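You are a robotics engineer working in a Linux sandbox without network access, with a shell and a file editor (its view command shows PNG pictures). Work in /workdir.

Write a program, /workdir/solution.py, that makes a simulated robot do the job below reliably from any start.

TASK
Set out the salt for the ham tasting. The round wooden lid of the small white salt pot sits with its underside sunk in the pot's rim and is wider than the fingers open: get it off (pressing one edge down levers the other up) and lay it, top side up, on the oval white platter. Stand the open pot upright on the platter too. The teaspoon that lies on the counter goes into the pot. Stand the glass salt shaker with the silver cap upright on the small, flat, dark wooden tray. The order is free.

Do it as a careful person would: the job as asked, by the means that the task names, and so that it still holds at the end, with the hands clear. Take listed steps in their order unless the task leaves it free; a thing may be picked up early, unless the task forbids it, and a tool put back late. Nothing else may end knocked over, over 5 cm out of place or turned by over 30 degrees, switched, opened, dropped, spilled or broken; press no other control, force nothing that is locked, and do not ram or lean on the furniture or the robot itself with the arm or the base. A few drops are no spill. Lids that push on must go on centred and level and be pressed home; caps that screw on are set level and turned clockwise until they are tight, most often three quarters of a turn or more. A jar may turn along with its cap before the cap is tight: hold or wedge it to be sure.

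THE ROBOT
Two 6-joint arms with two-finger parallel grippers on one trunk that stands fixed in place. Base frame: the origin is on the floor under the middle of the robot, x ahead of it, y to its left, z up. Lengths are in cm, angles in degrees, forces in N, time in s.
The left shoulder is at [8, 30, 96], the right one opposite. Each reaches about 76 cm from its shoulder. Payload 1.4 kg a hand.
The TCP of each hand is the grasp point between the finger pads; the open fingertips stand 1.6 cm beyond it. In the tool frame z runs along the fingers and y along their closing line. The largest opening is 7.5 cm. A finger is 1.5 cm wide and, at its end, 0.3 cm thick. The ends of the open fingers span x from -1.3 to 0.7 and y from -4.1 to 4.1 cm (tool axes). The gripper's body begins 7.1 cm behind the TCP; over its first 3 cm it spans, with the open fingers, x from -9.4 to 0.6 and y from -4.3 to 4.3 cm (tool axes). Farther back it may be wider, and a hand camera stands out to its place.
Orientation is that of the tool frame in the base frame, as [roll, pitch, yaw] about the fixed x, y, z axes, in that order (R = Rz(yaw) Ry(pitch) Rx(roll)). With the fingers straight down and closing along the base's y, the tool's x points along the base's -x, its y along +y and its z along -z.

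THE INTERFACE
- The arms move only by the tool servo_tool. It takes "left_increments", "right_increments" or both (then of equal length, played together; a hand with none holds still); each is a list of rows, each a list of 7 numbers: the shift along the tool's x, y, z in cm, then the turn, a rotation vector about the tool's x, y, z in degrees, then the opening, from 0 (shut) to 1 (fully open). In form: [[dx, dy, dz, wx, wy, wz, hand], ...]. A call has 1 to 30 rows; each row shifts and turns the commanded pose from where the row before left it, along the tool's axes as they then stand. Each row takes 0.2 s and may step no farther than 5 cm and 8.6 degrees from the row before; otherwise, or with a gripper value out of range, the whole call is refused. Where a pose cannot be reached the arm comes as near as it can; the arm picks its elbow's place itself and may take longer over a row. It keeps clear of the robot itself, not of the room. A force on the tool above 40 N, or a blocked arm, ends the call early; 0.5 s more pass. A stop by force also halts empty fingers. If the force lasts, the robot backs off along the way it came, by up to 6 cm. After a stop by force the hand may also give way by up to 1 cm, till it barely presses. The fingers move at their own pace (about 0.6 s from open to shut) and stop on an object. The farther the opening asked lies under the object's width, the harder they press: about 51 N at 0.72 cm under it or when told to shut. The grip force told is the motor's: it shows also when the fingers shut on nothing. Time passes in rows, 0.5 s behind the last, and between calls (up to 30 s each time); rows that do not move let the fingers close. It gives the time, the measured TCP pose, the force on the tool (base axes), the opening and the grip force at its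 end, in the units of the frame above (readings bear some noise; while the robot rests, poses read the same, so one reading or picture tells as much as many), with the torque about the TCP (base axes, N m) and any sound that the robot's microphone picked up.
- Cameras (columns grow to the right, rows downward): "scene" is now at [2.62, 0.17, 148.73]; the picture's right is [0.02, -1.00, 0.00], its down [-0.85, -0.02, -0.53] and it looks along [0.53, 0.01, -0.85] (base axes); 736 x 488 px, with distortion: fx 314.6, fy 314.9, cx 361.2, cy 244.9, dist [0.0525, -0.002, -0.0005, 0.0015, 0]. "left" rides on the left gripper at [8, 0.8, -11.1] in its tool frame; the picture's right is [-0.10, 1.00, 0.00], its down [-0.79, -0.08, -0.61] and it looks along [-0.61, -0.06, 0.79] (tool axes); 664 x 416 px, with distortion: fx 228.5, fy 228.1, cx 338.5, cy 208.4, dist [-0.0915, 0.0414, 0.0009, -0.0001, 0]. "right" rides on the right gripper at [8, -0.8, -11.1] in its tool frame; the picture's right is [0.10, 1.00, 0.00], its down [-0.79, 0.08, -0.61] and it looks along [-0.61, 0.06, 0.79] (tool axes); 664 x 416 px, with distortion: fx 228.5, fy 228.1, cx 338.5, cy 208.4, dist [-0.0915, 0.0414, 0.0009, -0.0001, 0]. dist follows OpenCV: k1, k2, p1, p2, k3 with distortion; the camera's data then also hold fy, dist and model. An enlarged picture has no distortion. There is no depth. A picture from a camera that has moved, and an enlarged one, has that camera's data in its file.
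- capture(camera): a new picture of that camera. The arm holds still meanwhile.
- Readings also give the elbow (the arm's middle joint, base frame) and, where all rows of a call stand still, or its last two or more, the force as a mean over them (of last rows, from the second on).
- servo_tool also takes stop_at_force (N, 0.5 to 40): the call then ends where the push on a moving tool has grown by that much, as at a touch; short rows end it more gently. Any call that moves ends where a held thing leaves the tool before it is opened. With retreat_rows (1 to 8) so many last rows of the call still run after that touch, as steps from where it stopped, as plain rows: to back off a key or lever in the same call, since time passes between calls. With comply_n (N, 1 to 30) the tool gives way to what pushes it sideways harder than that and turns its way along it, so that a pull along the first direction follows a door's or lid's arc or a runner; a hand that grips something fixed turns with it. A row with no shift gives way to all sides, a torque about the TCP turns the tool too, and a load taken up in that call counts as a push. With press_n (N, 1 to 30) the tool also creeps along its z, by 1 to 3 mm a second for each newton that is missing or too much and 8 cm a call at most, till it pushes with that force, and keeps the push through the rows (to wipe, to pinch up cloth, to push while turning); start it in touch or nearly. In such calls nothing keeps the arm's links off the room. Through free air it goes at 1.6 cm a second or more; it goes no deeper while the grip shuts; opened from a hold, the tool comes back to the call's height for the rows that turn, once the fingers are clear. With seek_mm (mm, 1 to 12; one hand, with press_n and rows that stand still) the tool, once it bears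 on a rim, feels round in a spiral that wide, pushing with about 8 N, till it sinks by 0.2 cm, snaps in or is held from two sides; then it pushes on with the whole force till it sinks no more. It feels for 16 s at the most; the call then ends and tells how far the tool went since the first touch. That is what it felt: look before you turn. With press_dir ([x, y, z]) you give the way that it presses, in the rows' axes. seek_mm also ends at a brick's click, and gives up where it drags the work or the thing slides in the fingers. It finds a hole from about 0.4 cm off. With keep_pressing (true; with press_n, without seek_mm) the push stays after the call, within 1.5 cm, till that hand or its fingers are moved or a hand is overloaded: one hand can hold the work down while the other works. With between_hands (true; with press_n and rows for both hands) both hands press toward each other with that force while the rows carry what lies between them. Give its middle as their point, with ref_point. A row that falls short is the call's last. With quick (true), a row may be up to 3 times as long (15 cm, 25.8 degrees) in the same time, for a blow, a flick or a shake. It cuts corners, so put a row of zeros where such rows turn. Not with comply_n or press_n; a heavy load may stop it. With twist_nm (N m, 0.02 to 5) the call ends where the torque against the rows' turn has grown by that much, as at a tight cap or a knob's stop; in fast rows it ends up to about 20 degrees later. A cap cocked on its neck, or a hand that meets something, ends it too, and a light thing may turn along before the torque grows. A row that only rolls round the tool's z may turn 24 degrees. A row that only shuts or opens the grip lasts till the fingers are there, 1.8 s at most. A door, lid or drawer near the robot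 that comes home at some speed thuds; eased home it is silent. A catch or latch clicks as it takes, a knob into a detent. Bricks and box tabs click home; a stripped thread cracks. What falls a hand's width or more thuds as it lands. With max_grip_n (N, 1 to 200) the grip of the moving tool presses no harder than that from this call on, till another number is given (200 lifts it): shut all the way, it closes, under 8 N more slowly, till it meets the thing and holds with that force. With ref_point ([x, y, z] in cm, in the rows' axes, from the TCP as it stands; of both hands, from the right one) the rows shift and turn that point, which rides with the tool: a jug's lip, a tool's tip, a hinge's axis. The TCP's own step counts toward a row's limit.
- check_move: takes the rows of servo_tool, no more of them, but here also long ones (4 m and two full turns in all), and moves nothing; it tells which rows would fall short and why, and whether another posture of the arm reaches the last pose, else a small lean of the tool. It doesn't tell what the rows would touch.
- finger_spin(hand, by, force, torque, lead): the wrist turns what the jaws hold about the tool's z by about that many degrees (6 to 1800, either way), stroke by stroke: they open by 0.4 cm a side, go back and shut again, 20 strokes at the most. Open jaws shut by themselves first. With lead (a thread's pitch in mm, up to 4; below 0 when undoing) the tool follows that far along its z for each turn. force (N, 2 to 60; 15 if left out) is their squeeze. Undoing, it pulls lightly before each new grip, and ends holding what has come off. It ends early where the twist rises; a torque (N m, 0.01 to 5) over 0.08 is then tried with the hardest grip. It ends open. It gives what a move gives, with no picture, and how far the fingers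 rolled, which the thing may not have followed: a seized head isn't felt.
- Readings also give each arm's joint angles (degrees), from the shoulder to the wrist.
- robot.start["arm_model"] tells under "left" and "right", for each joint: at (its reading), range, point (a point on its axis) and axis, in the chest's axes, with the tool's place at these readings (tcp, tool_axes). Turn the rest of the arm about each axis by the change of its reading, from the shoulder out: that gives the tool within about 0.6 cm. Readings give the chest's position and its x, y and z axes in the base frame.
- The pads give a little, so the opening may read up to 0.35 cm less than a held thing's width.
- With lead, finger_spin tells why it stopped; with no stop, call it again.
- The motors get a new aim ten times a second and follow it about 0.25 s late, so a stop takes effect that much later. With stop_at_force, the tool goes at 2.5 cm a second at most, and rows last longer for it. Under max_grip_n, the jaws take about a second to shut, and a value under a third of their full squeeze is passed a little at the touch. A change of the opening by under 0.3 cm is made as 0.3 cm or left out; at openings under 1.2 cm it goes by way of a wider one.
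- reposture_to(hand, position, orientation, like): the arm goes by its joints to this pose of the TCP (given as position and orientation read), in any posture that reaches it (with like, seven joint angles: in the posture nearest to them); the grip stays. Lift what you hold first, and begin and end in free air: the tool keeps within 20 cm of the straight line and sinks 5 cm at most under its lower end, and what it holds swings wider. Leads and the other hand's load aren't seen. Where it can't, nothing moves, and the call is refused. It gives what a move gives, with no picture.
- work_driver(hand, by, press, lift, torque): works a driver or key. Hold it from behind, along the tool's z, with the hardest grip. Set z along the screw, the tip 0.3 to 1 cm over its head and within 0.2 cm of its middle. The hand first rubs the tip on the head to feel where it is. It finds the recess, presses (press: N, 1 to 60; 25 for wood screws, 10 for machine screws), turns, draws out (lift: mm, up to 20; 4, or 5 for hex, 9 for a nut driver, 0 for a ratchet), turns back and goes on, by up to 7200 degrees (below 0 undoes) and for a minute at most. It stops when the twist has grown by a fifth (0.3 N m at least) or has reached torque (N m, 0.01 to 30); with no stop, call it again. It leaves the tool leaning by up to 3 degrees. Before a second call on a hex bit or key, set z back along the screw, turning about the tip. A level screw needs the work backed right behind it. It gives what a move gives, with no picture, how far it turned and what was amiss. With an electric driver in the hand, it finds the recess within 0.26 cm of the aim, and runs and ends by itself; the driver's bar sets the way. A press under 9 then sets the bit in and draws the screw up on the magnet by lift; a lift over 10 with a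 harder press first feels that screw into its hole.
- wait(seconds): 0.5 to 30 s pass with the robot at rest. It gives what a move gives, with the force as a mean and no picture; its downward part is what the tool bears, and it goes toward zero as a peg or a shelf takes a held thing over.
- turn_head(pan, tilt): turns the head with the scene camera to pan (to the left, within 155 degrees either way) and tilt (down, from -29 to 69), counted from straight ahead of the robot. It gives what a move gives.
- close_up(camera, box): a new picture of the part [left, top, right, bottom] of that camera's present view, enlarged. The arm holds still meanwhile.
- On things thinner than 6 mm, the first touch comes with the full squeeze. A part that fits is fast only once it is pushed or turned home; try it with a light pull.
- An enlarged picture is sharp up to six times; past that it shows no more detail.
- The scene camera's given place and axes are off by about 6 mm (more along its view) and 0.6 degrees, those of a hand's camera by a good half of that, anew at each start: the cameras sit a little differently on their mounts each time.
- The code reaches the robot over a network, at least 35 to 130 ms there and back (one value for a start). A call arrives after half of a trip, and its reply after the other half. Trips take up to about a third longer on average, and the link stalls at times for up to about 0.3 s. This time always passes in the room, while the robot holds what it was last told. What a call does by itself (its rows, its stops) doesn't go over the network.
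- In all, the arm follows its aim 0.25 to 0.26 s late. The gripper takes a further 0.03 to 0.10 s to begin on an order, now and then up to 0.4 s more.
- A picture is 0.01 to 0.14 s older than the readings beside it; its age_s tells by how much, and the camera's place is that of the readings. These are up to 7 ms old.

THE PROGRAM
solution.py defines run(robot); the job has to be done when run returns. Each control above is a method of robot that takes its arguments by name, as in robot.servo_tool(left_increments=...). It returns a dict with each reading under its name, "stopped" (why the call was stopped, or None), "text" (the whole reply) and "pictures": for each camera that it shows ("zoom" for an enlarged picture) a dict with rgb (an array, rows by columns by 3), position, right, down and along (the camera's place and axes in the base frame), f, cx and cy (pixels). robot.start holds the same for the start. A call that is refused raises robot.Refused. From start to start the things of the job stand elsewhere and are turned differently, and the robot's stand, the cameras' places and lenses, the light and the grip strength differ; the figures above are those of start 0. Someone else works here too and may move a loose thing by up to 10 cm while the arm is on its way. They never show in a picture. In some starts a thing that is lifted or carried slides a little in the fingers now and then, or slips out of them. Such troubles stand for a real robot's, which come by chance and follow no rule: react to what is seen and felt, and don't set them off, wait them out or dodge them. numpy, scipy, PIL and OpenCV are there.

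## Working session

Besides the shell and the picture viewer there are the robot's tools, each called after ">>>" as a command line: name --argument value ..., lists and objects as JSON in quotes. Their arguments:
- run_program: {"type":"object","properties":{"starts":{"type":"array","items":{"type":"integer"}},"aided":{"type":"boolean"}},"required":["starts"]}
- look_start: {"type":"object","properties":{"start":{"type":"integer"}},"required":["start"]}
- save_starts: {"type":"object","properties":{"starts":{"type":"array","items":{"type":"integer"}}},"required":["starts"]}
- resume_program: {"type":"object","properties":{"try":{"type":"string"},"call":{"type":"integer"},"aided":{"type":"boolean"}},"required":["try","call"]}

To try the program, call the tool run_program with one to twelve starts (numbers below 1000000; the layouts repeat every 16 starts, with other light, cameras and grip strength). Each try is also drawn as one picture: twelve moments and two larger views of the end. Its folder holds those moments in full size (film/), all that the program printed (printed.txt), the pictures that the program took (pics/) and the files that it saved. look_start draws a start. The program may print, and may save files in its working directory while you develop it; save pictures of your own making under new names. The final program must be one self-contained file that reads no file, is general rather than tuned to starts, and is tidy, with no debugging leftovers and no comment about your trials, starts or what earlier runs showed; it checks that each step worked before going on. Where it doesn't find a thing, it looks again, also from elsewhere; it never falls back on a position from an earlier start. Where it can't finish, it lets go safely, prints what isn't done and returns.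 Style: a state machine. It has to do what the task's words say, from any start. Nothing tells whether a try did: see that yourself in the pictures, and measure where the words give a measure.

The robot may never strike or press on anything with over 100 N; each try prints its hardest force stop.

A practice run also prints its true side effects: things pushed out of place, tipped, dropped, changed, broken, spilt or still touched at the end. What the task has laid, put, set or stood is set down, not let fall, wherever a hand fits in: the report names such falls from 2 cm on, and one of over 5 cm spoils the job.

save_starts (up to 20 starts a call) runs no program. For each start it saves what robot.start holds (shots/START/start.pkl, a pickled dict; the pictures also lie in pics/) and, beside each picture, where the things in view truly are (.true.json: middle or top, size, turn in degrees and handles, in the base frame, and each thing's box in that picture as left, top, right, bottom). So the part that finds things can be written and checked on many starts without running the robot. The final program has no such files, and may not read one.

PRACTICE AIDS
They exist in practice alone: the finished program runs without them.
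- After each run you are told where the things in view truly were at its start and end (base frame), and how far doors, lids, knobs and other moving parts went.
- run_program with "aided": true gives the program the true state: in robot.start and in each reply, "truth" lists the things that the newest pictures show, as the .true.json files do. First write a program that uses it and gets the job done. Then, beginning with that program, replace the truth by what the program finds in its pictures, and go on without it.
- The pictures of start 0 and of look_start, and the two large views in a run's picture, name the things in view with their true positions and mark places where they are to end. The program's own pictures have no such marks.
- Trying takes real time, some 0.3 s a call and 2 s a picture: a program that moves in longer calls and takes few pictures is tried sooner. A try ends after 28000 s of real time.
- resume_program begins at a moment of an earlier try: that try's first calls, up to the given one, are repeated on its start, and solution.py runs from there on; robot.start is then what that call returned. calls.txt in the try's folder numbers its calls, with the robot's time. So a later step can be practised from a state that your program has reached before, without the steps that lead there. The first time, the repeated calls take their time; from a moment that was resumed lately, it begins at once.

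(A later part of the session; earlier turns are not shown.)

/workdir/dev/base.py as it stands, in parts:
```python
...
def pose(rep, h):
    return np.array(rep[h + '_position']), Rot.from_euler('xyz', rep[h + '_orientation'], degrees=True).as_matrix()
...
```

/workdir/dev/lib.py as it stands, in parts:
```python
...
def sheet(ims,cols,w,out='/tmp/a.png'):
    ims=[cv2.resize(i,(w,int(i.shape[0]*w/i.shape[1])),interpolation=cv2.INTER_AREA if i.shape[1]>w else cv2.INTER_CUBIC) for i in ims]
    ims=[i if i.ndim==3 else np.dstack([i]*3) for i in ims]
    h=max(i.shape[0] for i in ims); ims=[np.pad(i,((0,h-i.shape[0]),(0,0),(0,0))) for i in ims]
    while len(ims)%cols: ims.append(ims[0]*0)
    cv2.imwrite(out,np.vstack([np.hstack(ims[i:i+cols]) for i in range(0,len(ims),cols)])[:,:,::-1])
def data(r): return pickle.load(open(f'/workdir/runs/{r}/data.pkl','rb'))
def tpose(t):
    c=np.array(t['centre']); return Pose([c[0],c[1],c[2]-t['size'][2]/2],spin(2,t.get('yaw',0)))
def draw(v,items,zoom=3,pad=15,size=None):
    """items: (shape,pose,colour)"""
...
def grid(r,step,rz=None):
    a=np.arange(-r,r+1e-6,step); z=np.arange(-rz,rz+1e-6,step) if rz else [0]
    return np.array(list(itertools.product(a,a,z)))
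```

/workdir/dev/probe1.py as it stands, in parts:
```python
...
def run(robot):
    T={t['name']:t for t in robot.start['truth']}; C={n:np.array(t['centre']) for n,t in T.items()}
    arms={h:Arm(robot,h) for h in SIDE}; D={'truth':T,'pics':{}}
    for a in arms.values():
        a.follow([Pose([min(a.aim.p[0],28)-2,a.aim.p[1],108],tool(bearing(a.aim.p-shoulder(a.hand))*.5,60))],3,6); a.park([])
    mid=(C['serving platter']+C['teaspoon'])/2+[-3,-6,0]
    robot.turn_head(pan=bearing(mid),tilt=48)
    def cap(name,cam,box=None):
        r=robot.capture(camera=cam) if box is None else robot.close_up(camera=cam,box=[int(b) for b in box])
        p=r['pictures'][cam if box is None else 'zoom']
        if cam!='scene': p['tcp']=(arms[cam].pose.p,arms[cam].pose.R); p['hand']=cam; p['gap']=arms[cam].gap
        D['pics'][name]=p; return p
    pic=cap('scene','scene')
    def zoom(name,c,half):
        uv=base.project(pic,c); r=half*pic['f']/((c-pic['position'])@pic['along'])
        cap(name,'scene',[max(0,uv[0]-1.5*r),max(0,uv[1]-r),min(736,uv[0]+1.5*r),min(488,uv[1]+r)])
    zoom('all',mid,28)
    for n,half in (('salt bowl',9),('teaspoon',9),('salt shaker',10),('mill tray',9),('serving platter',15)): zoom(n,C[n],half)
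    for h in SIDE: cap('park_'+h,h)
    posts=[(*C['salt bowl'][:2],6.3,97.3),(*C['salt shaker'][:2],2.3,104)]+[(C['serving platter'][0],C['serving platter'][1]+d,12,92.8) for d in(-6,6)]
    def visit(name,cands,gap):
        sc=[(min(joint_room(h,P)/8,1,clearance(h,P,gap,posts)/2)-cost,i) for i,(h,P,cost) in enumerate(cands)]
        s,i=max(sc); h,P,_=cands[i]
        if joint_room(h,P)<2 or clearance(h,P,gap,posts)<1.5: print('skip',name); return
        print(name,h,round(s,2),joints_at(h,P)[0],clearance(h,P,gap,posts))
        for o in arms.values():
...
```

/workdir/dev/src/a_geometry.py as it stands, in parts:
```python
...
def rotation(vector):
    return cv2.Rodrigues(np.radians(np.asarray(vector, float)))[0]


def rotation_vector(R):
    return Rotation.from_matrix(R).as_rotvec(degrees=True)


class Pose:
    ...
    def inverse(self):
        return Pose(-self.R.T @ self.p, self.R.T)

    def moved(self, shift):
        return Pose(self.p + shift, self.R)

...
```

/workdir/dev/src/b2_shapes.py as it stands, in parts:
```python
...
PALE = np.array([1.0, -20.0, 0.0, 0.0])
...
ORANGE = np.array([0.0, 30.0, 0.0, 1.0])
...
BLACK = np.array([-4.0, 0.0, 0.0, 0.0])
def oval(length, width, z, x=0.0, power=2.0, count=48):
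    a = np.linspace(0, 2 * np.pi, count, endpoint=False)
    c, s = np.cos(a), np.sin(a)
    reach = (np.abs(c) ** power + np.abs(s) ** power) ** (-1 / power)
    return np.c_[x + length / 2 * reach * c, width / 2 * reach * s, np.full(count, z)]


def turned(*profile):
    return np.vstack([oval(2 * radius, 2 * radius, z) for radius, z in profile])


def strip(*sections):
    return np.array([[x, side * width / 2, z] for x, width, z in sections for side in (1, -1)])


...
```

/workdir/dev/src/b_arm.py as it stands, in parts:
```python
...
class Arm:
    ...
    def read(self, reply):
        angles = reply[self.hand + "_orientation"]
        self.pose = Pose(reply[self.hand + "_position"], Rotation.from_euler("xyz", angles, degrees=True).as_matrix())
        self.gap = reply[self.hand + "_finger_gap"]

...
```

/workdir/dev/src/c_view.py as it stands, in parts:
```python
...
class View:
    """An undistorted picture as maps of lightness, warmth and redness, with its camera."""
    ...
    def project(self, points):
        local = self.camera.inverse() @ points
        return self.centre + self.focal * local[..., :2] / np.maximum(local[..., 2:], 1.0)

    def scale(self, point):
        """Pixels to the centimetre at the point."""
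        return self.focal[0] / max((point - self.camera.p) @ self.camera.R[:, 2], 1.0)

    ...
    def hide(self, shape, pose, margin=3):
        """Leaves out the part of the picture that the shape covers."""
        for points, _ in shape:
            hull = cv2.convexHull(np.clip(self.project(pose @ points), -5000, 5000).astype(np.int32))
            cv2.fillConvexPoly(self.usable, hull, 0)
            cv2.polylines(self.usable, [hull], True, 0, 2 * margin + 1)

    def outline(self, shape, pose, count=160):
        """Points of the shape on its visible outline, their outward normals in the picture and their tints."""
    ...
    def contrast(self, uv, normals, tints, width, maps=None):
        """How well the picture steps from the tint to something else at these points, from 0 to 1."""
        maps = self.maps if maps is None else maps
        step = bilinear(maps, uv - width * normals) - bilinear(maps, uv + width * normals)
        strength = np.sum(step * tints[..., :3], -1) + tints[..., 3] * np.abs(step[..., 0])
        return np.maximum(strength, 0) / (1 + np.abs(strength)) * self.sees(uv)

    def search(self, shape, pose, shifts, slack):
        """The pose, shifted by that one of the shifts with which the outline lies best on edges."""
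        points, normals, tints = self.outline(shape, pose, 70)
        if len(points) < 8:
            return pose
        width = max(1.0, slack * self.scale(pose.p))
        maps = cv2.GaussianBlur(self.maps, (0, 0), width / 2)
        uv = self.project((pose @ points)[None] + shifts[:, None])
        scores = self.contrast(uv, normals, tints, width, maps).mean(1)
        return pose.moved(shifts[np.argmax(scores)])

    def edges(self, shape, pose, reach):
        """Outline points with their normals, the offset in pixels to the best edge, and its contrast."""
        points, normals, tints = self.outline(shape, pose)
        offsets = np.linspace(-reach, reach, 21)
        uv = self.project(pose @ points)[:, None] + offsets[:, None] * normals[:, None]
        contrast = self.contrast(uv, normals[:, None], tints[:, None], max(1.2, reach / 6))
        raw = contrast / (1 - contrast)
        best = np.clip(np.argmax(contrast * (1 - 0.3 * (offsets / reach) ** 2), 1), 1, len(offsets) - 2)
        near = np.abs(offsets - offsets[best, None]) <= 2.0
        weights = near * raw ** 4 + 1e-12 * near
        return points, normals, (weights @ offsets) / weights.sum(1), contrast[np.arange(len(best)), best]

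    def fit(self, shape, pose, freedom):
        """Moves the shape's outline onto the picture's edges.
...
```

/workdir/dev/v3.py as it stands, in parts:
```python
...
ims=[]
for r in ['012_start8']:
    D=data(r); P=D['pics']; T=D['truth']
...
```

View /tmp/a.png

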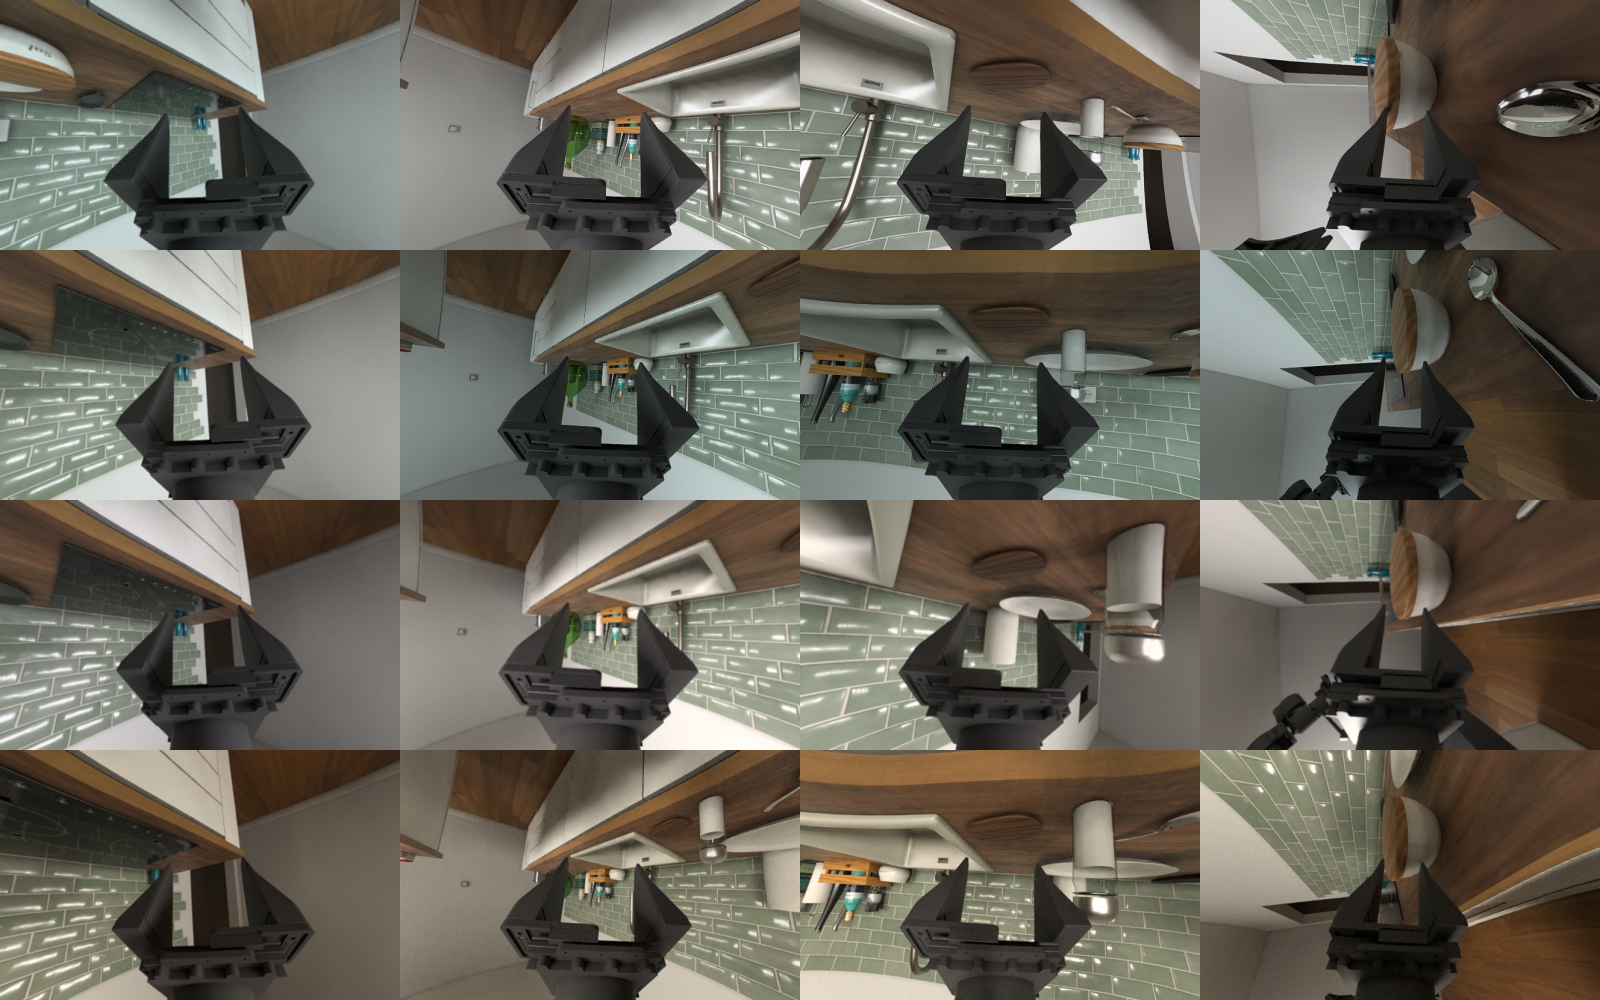

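View /tmp/b.png

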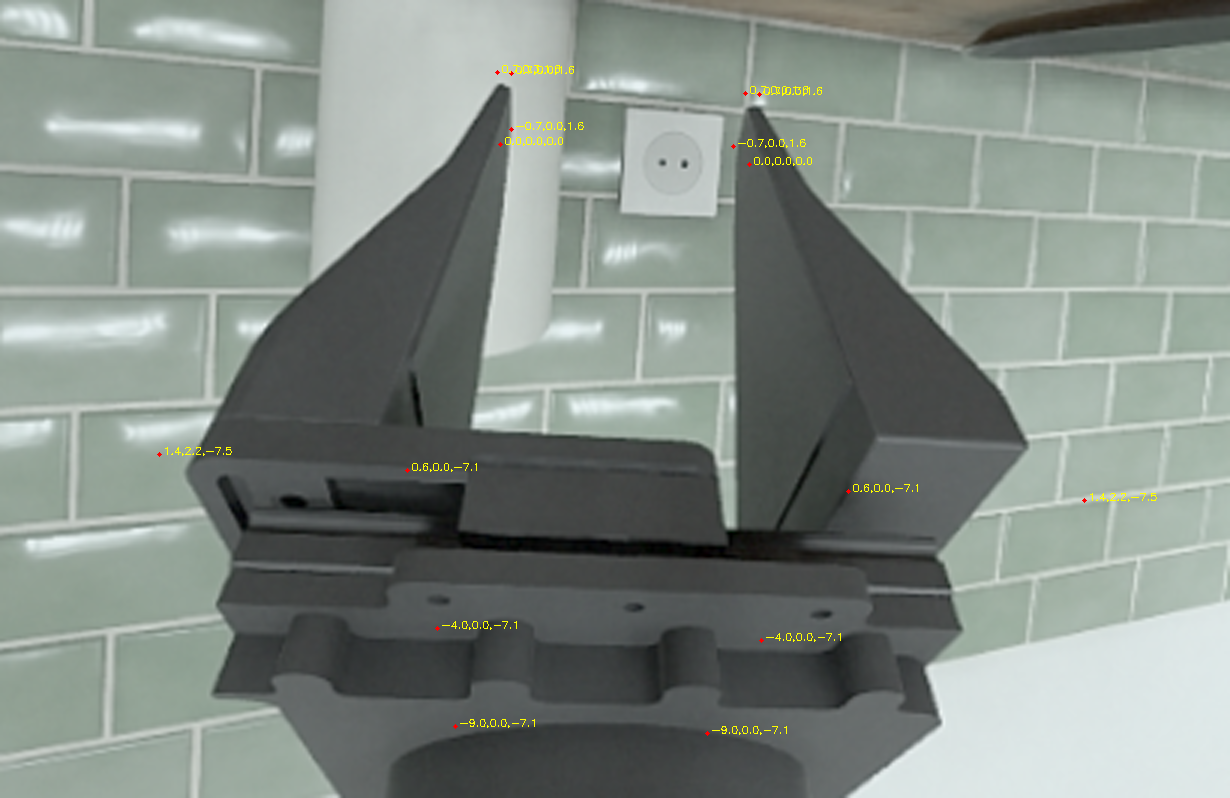

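```bash
cd /workdir/dev; cat > bundle.py <<'E'
from lib import *
RUNS=['012_start8','012_start9']+['013_start%d'%s for s in (17,18,19,20,21,22,23,26)]
def sd(v,shape,pose,pts,part):
    out=np.zeros(len(pts))
    for k,(P,_) in enumerate(shape):
        m=part==k
        if not m.any(): continue
        uv=v.project(pose@P); h=uv[cv2.convexHull(uv.astype(np.float32),returnPoints=False)[:,0]]
        e=np.roll(h,-1,0)-h; L=np.linalg.norm(e,axis=1); ok=L>1e-3; n=(e[ok,::-1]*[1,-1])/L[ok,None]
        out[m]=(((pts[m,None]-h[ok])*n).sum(-1)).max(1)
    return out
def bundle(make,x0,sig,obs,iters=6,reach=(7,5,4,3,3,3,3,3),verbose=True):
    """obs: dicts v,pose0,pose,free,arg"""
    x=np.array(x0,float); x0=x.copy(); sig=np.array(sig,float)*np.ones(len(x))
    for it in range(iters):
        A=np.eye(len(x)); b=-(x-x0)/sig; rs=[]; keep=[]
        for o in obs:
            v=o['v']; s=make(x,o.get('arg')); p=o['pose']; fr=np.array(o['free'],float)
            if len(v.outline(s,p)[0])<15: keep.append(None); continue
            R=reach[it]*o.get('k',1)
            P,N,off,c=v.edges(s,p,R); uv=v.project(p@P)
            d=np.stack([np.abs(sd(v,s,p,uv,np.full(len(uv),k))) for k in range(len(s))]); part=d.argmin(0)
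            pts=uv+N*off[:,None]; r=sd(v,s,p,pts,part)
            Jx=np.column_stack([(sd(v,make(x+.02*sig*e,o.get('arg')),p,pts,part)-r)/.02 for e in np.eye(len(x))])
            pl=lambda d:Pose(p.p+d[:3],rotation(d[3:])@p.R)
            Jp=np.column_stack([(sd(v,s,pl(.01*fr*e),pts,part)-r)/.01 for e in np.eye(6)])
            past=np.r_[p.p-o['pose0'].p,rotation_vector(p.R@o['pose0'].R.T)]/np.maximum(fr,1e-6)*(fr>0)
            w=.2*c*(c>.3)/(1+(r/(R/2.5))**2)**2/o.get('k',1)**2
            Hpp=Jp.T@(Jp*w[:,None])+np.eye(6); Hxp=Jx.T@(Jp*w[:,None]); gp=-Jp.T@(w*r)-past
            K=Hxp@np.linalg.inv(Hpp); A+=Jx.T@(Jx*w[:,None])-K@Hxp.T; b+=-Jx.T@(w*r)-K@gp
            keep.append((Hpp,Hxp,gp,fr)); rs.append(np.median(np.abs(r))); o['res']=rs[-1]
        dx=np.linalg.solve(A,b); x=x+dx*sig
        for o,k in zip(obs,keep):
            if k is None: continue
            d=np.linalg.solve(k[0],k[2]-k[1].T@dx)*k[3]; o['pose']=Pose(o['pose'].p+d[:3],rotation(d[3:])@o['pose'].R)
        if verbose and it in(0,iters-1): print(it,'med res %.2f'%np.median(rs),x)
    return x
E
cat > f1.py <<'E'
from bundle import *
def make(x,g):
    a,t,x1,y1,z1,x2,y2,z2,x3,y3,z3,i0,i1=x
    tip=np.array([[a,0,1.55],[a,t,1.55],[x1,y1,z1],[i0,0,1.55],[i0+(i1-i0)*.3,0,1.55-7.55*.3]])
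    base=np.array([[x1,y1,z1],[x2,y2,z2],[x3,y3,z3],[i1,0,-6],[i0+(i1-i0)*.3,0,1.55-7.55*.3],[x1,0,z1]])
    return [((P+[0,g/2,0])*[1,s,1],BLACK) for s in(1,-1) for P in(tip,base)]
BODY=[(np.array([[x,y,z] for x in(-9.4,1.4) for y in(-7.5,7.5) for z in(-6.1,-9)]),BLACK)]
obs=[]
for r in RUNS:
    P=data(r)['pics']
    for n in('park_left','park_right','h_tray','h_platter','h_lid','h_shaker'):
        if n not in P: continue
        v=View(P[n]); v.rgb=v.rgb.astype(np.uint8); T=Pose(*P[n]['tcp']); v.camera=T.inverse()@v.camera; v.hide(BODY,Pose([0,0,0]))
        obs.append(dict(v=v,pose0=Pose([0,0,0]),free=[.3,.3,.3,.4,.4,.4],arg=P[n]['gap'],name=r+n,hand=P[n]['hand']))
x=[.45,.2,.5,.6,-.8,.8,1.9,-4.8,1,1.9,-6.5,-.5,-6]
for o in obs:
    o['pose']=o['v'].search(make(x,o['arg']),o['pose0'],grid(.9,.15,.9),.15)
x=bundle(make,x,.5,obs,8)
print(list(np.round(x,2)))
for o in obs:
    p,q=o['v'].fit(make(x,o['arg']),o['v'].search(make(x,o['arg']),o['pose0'],grid(.9,.15,.9),.15),[.4,.4,.4,.5,.5,.5]); o['p2']=p
    if o['name'][:11] in('013_start17','013_start26','013_start21'): print(o['name'],o['hand'],p.p,rotation_vector(p.R),round(q,2))
print(np.mean([o['p2'].p for o in obs],0),np.std([o['p2'].p for o in obs],0))
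sheet([draw(o['v'],[(make(x,o['arg']),o['p2'],(0,255,0))],size=600)[:260] for o in obs[::10]],2,600)
E
time python f1.py
```

```text
0 med res 0.81 [ 0.6   0.28  0.86  0.54 -1.21  0.91  1.99 -4.9   1.29  2.03 -6.47 -0.41 -5.79]
7 med res 0.26 [ 0.59  0.28  0.8   0.64 -1.37  0.84  2.12 -5.02  1.33  1.97 -6.34 -0.42 -5.78]
[np.float64(0.59), np.float64(0.28), np.float64(0.8), np.float64(0.64), np.float64(-1.37), np.float64(0.84), np.float64(2.12), np.float64(-5.02), np.float64(1.33), np.float64(1.97), np.float64(-6.34), np.float64(-0.42), np.float64(-5.78)]
013_start17park_left left [ 0.11 -0.03 -0.43] [ 0.11 -0.08 -0.06] 0.81
013_start17park_right right [ 0.23  0.17 -0.37] [ 0.05  0.08 -0.02] 0.85
013_start17h_tray right [ 0.15  0.26 -0.32] [ 0.03  0.06 -0.  ] 1.0
013_start17h_platter left [ 0.18 -0.02 -0.5 ] [ 0.03 -0.13 -0.01] 1.0
013_start17h_lid right [ 0.23  0.22 -0.33] [ 0.15 -0.01 -0.02] 0.84
013_start17h_shaker right [ 0.15  0.24 -0.37] [ 0.06  0.04 -0.02] 0.94
013_start21park_left left [-0.25  0.05  0.59] [ 0.1  -0.07 -0.07] 1.0
013_start21park_right right [0.08 0.08 0.1 ] [-0.02 -0.04  0.02] 0.84
013_start21h_tray right [0.   0.04 0.02] [-0.06  0.    0.04] 1.0
013_start21h_platter left [-0.25  0.01  0.51] [ 0.12 -0.14 -0.04] 1.0
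013_start21h_lid right [0.06 0.09 0.01] [-0.09 -0.05  0.03] 0.88
013_start21h_shaker right [-0.02  0.05  0.03] [-0.04 -0.01  0.02] 0.96
013_start26park_left left [-0.12  0.09 -0.1 ] [-0.09  0.03  0.04] 0.94
013_start26park_right right [-0.44 -0.19  0.31] [ 0.06  0.   -0.  ] 0.78
013_start26h_tray right [-0.45 -0.19  0.28] [-0.01 -0.01  0.01] 0.87
013_start26h_platter right [-0.34 -0.23  0.12] [-0.01 -0.06  0.02] 1.0
013_start26h_lid right [-0.3  -0.22  0.15] [ 0.   -0.04  0.03] 0.94
013_start26h_shaker right [-0.44 -0.2   0.29] [-0.05 -0.03  0.04] 0.96
[ 0.01 -0.03 -0.05] [0.27 0.18 0.37]
real	0m16.137s
user	0m14.655s
sys	0m1.854s
```

View /tmp/a.png

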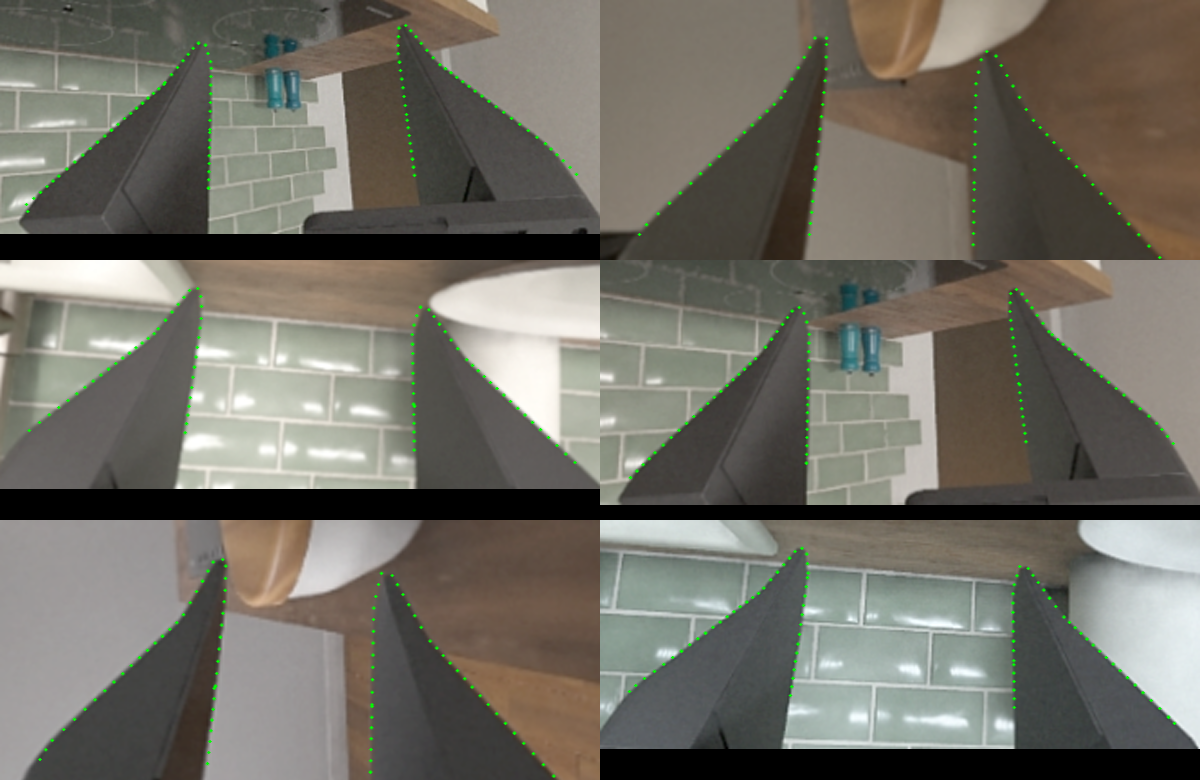

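```bash
cd /workdir/dev; cat >> src/b2_shapes.py <<'E'
FINGER = [np.array([[0.59, 0, 1.55], [0.59, 0.28, 1.55], [0.8, 0.64, -1.37], [-0.42, 0, 1.55], [-2.03, 0, -0.72]]),
          np.array([[0.8, 0.64, -1.37], [0.84, 2.12, -5.02], [1.33, 1.97, -6.34], [-5.78, 0, -6], [-2.03, 0, -0.72],
                    [0.8, 0, -1.37]])]
PALM = [(np.array(list(itertools.product((-9.4, 1.4), (-7.5, 7.5), (-6.1, -9.0)))), BLACK)]


def fingers(gap):
    return [((part + [0, gap / 2, 0]) * [1, side, 1], BLACK) for side in (1, -1) for part in FINGER]
E
python - <<'E'
s=open('src/c_view.py').read()
a=s.index("    def search("); b=s.index("    def edges(")
s=s[:a]+'''    def search(self, shape, pose, shifts, slack, count=1):
        """The pose, shifted by those of the shifts with which the outline lies best on edges."""
        points, normals, tints = self.outline(shape, pose, 70)
        if len(points) < 8:
            return [pose]
        width = max(1.0, slack * self.scale(pose.p))
        maps = cv2.GaussianBlur(self.maps, (0, 0), width / 2)
        uv = self.project((pose @ points)[None] + shifts[:, None])
        scores, found = self.contrast(uv, normals, tints, width, maps).mean(1), []
        for _ in range(count):
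            best = np.argmax(scores)
            found.append(pose.moved(shifts[best]))
            scores[np.abs(uv - uv[best]).mean((1, 2)) < 1.5 * width] = -1
        return found

'''+s[b:]
open('src/c_view.py','w').write(s)
E
cat >> bundle.py <<'E'
_cal={}
def hview(r,P,n):
    h=P[n]['hand']
    if (r,h) not in _cal:
        f=[]
        for m in('park_'+h,'h_tray','h_platter','h_shaker'):
            if m in P and P[m]['hand']==h:
                v=View(P[m]); T=Pose(*P[m]['tcp']); v.camera=T.inverse()@v.camera; v.hide(PALM,Pose([0,0,0])); s=fingers(P[m]['gap'])
                f.append(v.fit(s,v.search(s,Pose([0,0,0]),grid(.9,.15,.9),.15)[0],[.4,.4,.4,0,0,0])[0].p)
        _cal[r,h]=np.median(f,0)
    v=View(P[n]); T=Pose(*P[n]['tcp']); v.camera=v.camera.moved(-T.R@_cal[r,h]); v.hide(PALM+fingers(P[n]['gap']),T); v.tcp=T
    return v
def collect(name,shape,pics,skip=()):
    obs=[]
    for r in RUNS:
        D=data(r); P=D['pics']
        for n in pics:
            if n not in P or (r[-2:],n) in skip: continue
            hand=n[:2]=='h_'; v=hview(r,P,n) if hand else View(P[n]); v.rgb=v.rgb.astype(np.uint8)
            p0=tpose(D['truth'][name]); free=[1.5,1.5,1.5,4,4,4] if hand else [1,1,.8,.5,.5,1]
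            c=[v.fit(shape,p,free) for p in v.search(shape,p0,grid(2.8,.4,2.4) if hand else grid(2.4,.3,.9),.3,5 if hand else 2)]
            p,q=max(c,key=lambda e:e[1])
            obs.append(dict(v=v,pose0=p0,pose=p,free=free,name=r[-2:]+' '+n,q=q,hand=hand,k=1 if hand else 1.5))
    return obs
def report(obs,shape,show=True,step=1,size=260,cols=6,out='/tmp/a.png'):
    for o in obs:
        p=o['pose']; _,_,off,c=o['v'].edges(shape,p,4); q=np.mean((abs(off)<1.6)&(c>.4)); o['q']=q
        if o['hand'] and show:
            E=p@o['pose0'].inverse(); T=o['v'].tcp; true=E.inverse()@T
            print('%-14s q%.2f obj'%(o['name'],q),p.p-o['pose0'].p,' tcp err',true.p-T.p,'rot(tool)',T.R.T@rotation_vector(E.R.T))
    print('scene q',np.array([o['q'] for o in obs if not o['hand']]))
    sheet([draw(o['v'],[(shape,o['pose'],(0,255,0))],size=size) for o in obs[::step]],cols,size,out)
E
cat > f2.py <<'E'
from bundle import *
def make(x,_=None):
    zb,r0,z1,z2,r3=x[:5]
    return [(turned((r0,zb),(6.2,z1),(6.2,z2),(r3,7.2)),ORANGE),(turned(*zip(x[5:],(0,.5,1.2,2.2,3.5,5,6))),PALE)]
x=[6,6.1,6.2,6.9,6,3,3.9,4.6,5.2,5.6,5.9,5.9]
obs=collect('salt bowl',make(x),['salt bowl','h_lid','h_lid2'])
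x=bundle(make,x,[.1,.1,.1,.1,.1,.3,.3,.3,.3,.3,.3,.1],obs,8)
report(obs,make(x),step=2,cols=5,size=300)
E
time python f2.py
```

```text
0 med res 0.27 [5.98 6.12 6.12 6.91 6.01 2.9  3.89 4.6  5.13 5.66 6.   5.92]
7 med res 0.25 [5.98 6.11 6.12 6.88 6.   2.86 3.84 4.59 5.07 5.65 5.99 5.91]
t8 h_lid       q0.91 obj [-0.28  0.49  2.84]  tcp err [ 0.71 -0.47 -2.24] rot(tool) [-3.35 -0.77  1.95]
t9 h_lid       q0.95 obj [ 0.29 -0.06 -0.07]  tcp err [-0.44  0.04 -0.07] rot(tool) [ 0.7   0.22 -0.67]
17 h_lid       q0.93 obj [-0.38  0.24  1.01]  tcp err [ 0.09  0.23 -0.67] rot(tool) [-1.72  1.04 -3.47]
17 h_lid2      q0.93 obj [-0.3   0.1   0.96]  tcp err [ 0.09  0.23 -0.73] rot(tool) [-1.66  1.04 -3.47]
18 h_lid       q0.92 obj [0.12 0.1  0.27]  tcp err [-0.31  0.09 -0.23] rot(tool) [-0.24  0.51 -1.74]
18 h_lid2      q0.90 obj [0.19 0.06 0.26]  tcp err [-0.38  0.13 -0.22] rot(tool) [-0.3   0.7  -1.89]
19 h_lid       q0.94 obj [ 0.89 -0.2  -1.28]  tcp err [-1.06 -0.17  0.84] rot(tool) [ 2.24 -0.17  1.29]
19 h_lid2      q0.92 obj [ 0.93 -0.23 -1.15]  tcp err [-1.09 -0.08  0.8 ] rot(tool) [ 2.25 -0.16  1.16]
20 h_lid       q0.98 obj [ 0.66 -0.08 -0.86]  tcp err [-0.77 -0.14  0.56] rot(tool) [-1.52  0.1   0.33]
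20 h_lid2      q0.97 obj [ 0.54  0.13 -0.76]  tcp err [-0.62 -0.32  0.53] rot(tool) [-1.48  0.25  0.32]
21 h_lid       q0.89 obj [0.13 0.08 0.63]  tcp err [-0.27  0.05 -0.59] rot(tool) [-0.21  0.35 -1.42]
21 h_lid2      q0.88 obj [0.14 0.15 0.62]  tcp err [-0.26 -0.04 -0.58] rot(tool) [-0.25  0.35 -1.44]
22 h_lid       q0.92 obj [ 0.99 -0.7  -0.78]  tcp err [-1.15  0.41  0.39] rot(tool) [ 2.03 -0.18  0.34]
22 h_lid2      q0.93 obj [ 0.98 -0.56 -0.7 ]  tcp err [-1.15  0.34  0.4 ] rot(tool) [1.97 0.09 0.45]
23 h_lid       q0.93 obj [0.17 0.37 0.14]  tcp err [ 0.05 -0.59 -0.21] rot(tool) [ 0.29 -0.58  1.88]
23 h_lid2      q0.85 obj [0.47 0.21 0.17]  tcp err [-0.27 -0.4  -0.21] rot(tool) [ 0.31 -0.66  1.99]
26 h_lid       q0.93 obj [-0.09  0.24  0.53]  tcp err [ 0.11 -0.05 -0.41] rot(tool) [-0.64  0.5  -0.71]
26 h_lid2      q0.93 obj [0.02 0.05 0.48]  tcp err [-0.    0.12 -0.39] rot(tool) [-0.66  0.5  -0.81]
scene q [0.96 0.92 0.94 0.91 0.95 0.92 0.91 0.95 0.94 0.89]
real	0m18.386s
user	0m18.197s
sys	0m0.731s
```

View /tmp/a.png

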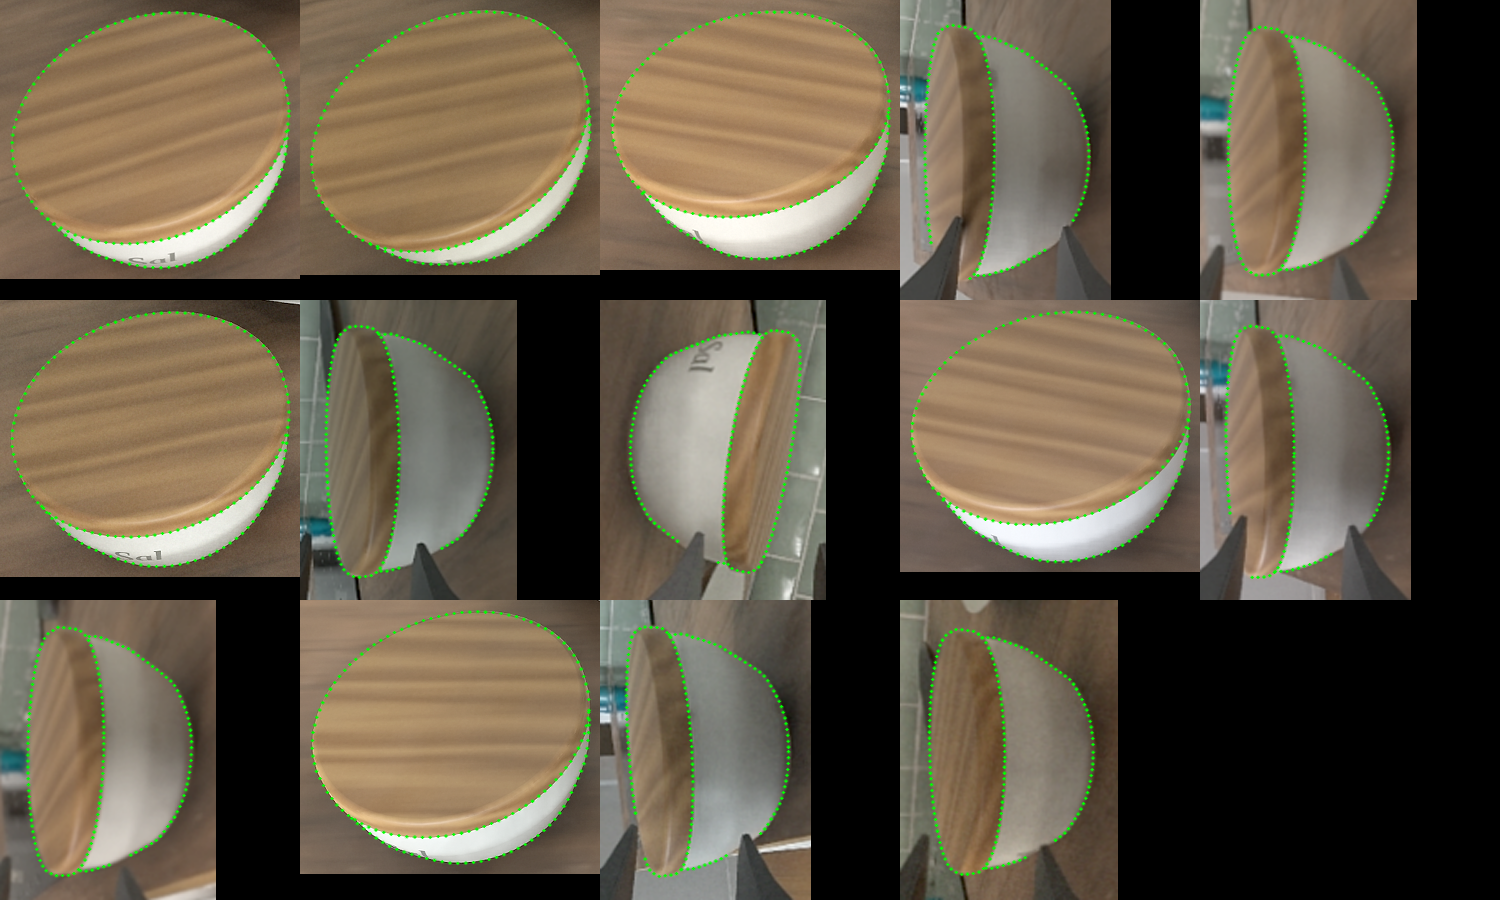

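```bash
cd /workdir/dev; cat > f3.py <<'E'
from bundle import *
def make(x,_=None):
    z0,r0,r1,r2,r3,zb,rb,r,zt=x
    return [(turned((r0,z0),(r1,12.4),(r2,13.3),(r3,13.8),(.3,14)),METAL),(turned((rb,zb),(r,zb+.4),(r,zt)),PALE)]
x=[11,2.2,2.2,1.9,1.2,.4,1.7,2,8]
obs=collect('salt shaker',make(x),['salt shaker','h_shaker'])
x=bundle(make,x,[.4,.05,.1,.3,.3,.15,.2,.15,.5],obs,8)
report(obs,make(x),step=1,cols=10,size=300)
im=cv2.imread('/tmp/a.png'); im=np.hstack([im[:,i*300:i*300+170] for i in range(10)]); cv2.imwrite('/tmp/a.png',im)
def make(x,_=None):
    L,W,zc,sl,egg,w0,z0,w1,z1,w2,z2,w3,z3=x
    b=oval(L,W,zc,x=7-L/2); u=b[:,0]-(7-L/2); b[:,2]+=sl*u; b[:,1]*=1-egg*u/L
    return [(b,METAL),(strip((2.7,w0,z0),(.5,w1,z1)),METAL),(strip((.5,w1,z1),(-2.5,w2,z2)),METAL),(strip((-2.5,w2,z2),(-6.6,w3,z3),(-7,w3*.55,z3)),METAL)]
x=[4.5,2.9,.9,0,0,.45,.8,.45,1.3,.7,1.1,.95,.4]
obs=collect('teaspoon',make(x),['teaspoon','h_spoon','h_lid'],skip=[('17','h_spoon'),('18','h_spoon'),('17','h_lid'),('18','h_lid')])
obs=[o for o in obs if o['q']>.4 and len(o['v'].outline(make(x),o['pose'])[0])>70]
x=bundle(make,x,[.2,.03,.15,.1,.2,.1,.2,.1,.2,.1,.2,.1,.2],obs,8)
report(obs,make(x),step=2,cols=6,size=260,out='/tmp/b.png')
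E
time python f3.py
```

```text
0 med res 0.41 [11.03  2.25  2.24  1.98  1.18  0.23  1.69  2.06  8.08]
7 med res 0.33 [11.1   2.25  2.23  2.05  1.2   0.32  1.63  2.06  8.19]
t8 h_shaker    q0.57 obj [ 0.15 -0.78  1.13]  tcp err [ 0.48  0.16 -0.85] rot(tool) [-2.12  2.72  2.46]
t9 h_shaker    q0.57 obj [-0.57 -0.38 -0.39]  tcp err [0.29 0.21 0.27] rot(tool) [-0.26 -1.35  0.27]
17 h_shaker    q0.56 obj [-0.79  0.66  0.28]  tcp err [ 0.31 -0.16 -0.27] rot(tool) [ 2.2  -0.27 -2.05]
18 h_shaker    q0.45 obj [-0.29 -0.09 -0.05]  tcp err [0.28 0.27 0.07] rot(tool) [ 0.49  0.24 -0.52]
19 h_shaker    q0.39 obj [-0.73 -0.07 -1.15]  tcp err [0.65 0.05 1.12] rot(tool) [-0.02 -0.33 -0.  ]
20 h_shaker    q0.58 obj [-0.31 -0.62 -0.82]  tcp err [-0.06  0.28  0.64] rot(tool) [-0.4  -1.97  0.32]
21 h_shaker    q0.53 obj [-0.45  0.06  0.04]  tcp err [ 0.28  0.19 -0.03] rot(tool) [ 0.92  0.14 -0.88]
22 h_shaker    q0.64 obj [-0.63 -0.68 -1.1 ]  tcp err [0.41 0.27 1.02] rot(tool) [-1.06 -1.05  1.18]
23 h_shaker    q0.46 obj [-0.3  -0.25 -0.41]  tcp err [0.52 0.3  0.5 ] rot(tool) [-0.21  0.94  0.22]
26 h_shaker    q0.74 obj [-0.24  0.09  0.13]  tcp err [-0.12  0.06 -0.3 ] rot(tool) [ 0.06 -1.7  -0.03]
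scene q [0.83 0.87 0.85 0.73 0.64 0.8  0.76 0.88 0.7  0.84]
0 med res 0.85 [ 4.51  2.87  0.96 -0.01  0.14  0.48  0.84  0.46  1.36  0.75  0.8   0.97  0.31]
7 med res 0.55 [ 4.54  2.87  0.92 -0.02  0.19  0.54  1.29  0.45  1.29  0.75  0.69  0.99  0.24]
t8 h_spoon     q0.83 obj [0.77 0.98 0.87]  tcp err [-0.54 -1.05 -0.78] rot(tool) [ 0.1  -2.94  3.89]
t9 h_spoon     q0.85 obj [ 0.03 -0.39  0.22]  tcp err [-0.31  0.38 -0.15] rot(tool) [ 0.88 -2.24 -0.26]
19 h_spoon     q1.00 obj [-0.23 -0.74  0.05]  tcp err [-0.15  0.67 -0.16] rot(tool) [ 0.08 -3.6   1.37]
19 h_lid       q0.93 obj [ 1.39 -0.31 -0.91]  tcp err [-1.26  0.02  1.12] rot(tool) [1.84 1.47 2.5 ]
20 h_spoon     q1.00 obj [ 0.12 -0.69  0.31]  tcp err [-0.3   0.52 -0.38] rot(tool) [-0.49 -2.3   1.36]
21 h_spoon     q0.79 obj [-1.    0.47  0.48]  tcp err [ 0.77 -0.17 -0.44] rot(tool) [ 0.66 -0.37 -5.12]
21 h_lid       q0.93 obj [0.17 0.02 0.42]  tcp err [-0.48  0.07 -0.68] rot(tool) [-0.09 -0.33 -2.38]
22 h_spoon     q0.82 obj [-0.02 -0.44  1.67]  tcp err [ 0.06  0.51 -1.7 ] rot(tool) [-0.7  -0.75  1.51]
23 h_spoon     q1.00 obj [-0.27 -0.96  0.83]  tcp err [ 0.25  0.82 -0.78] rot(tool) [-1.43  0.56  2.11]
26 h_spoon     q0.87 obj [ 0.07 -0.01  0.23]  tcp err [-0.08  0.21 -0.21] rot(tool) [ 1.17 -0.64 -1.05]
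scene q [0.95 0.88 0.84 0.83 0.95 0.91 0.89 0.81 0.94 0.79]
real	0m25.802s
user	0m24.976s
sys	0m1.517s
```

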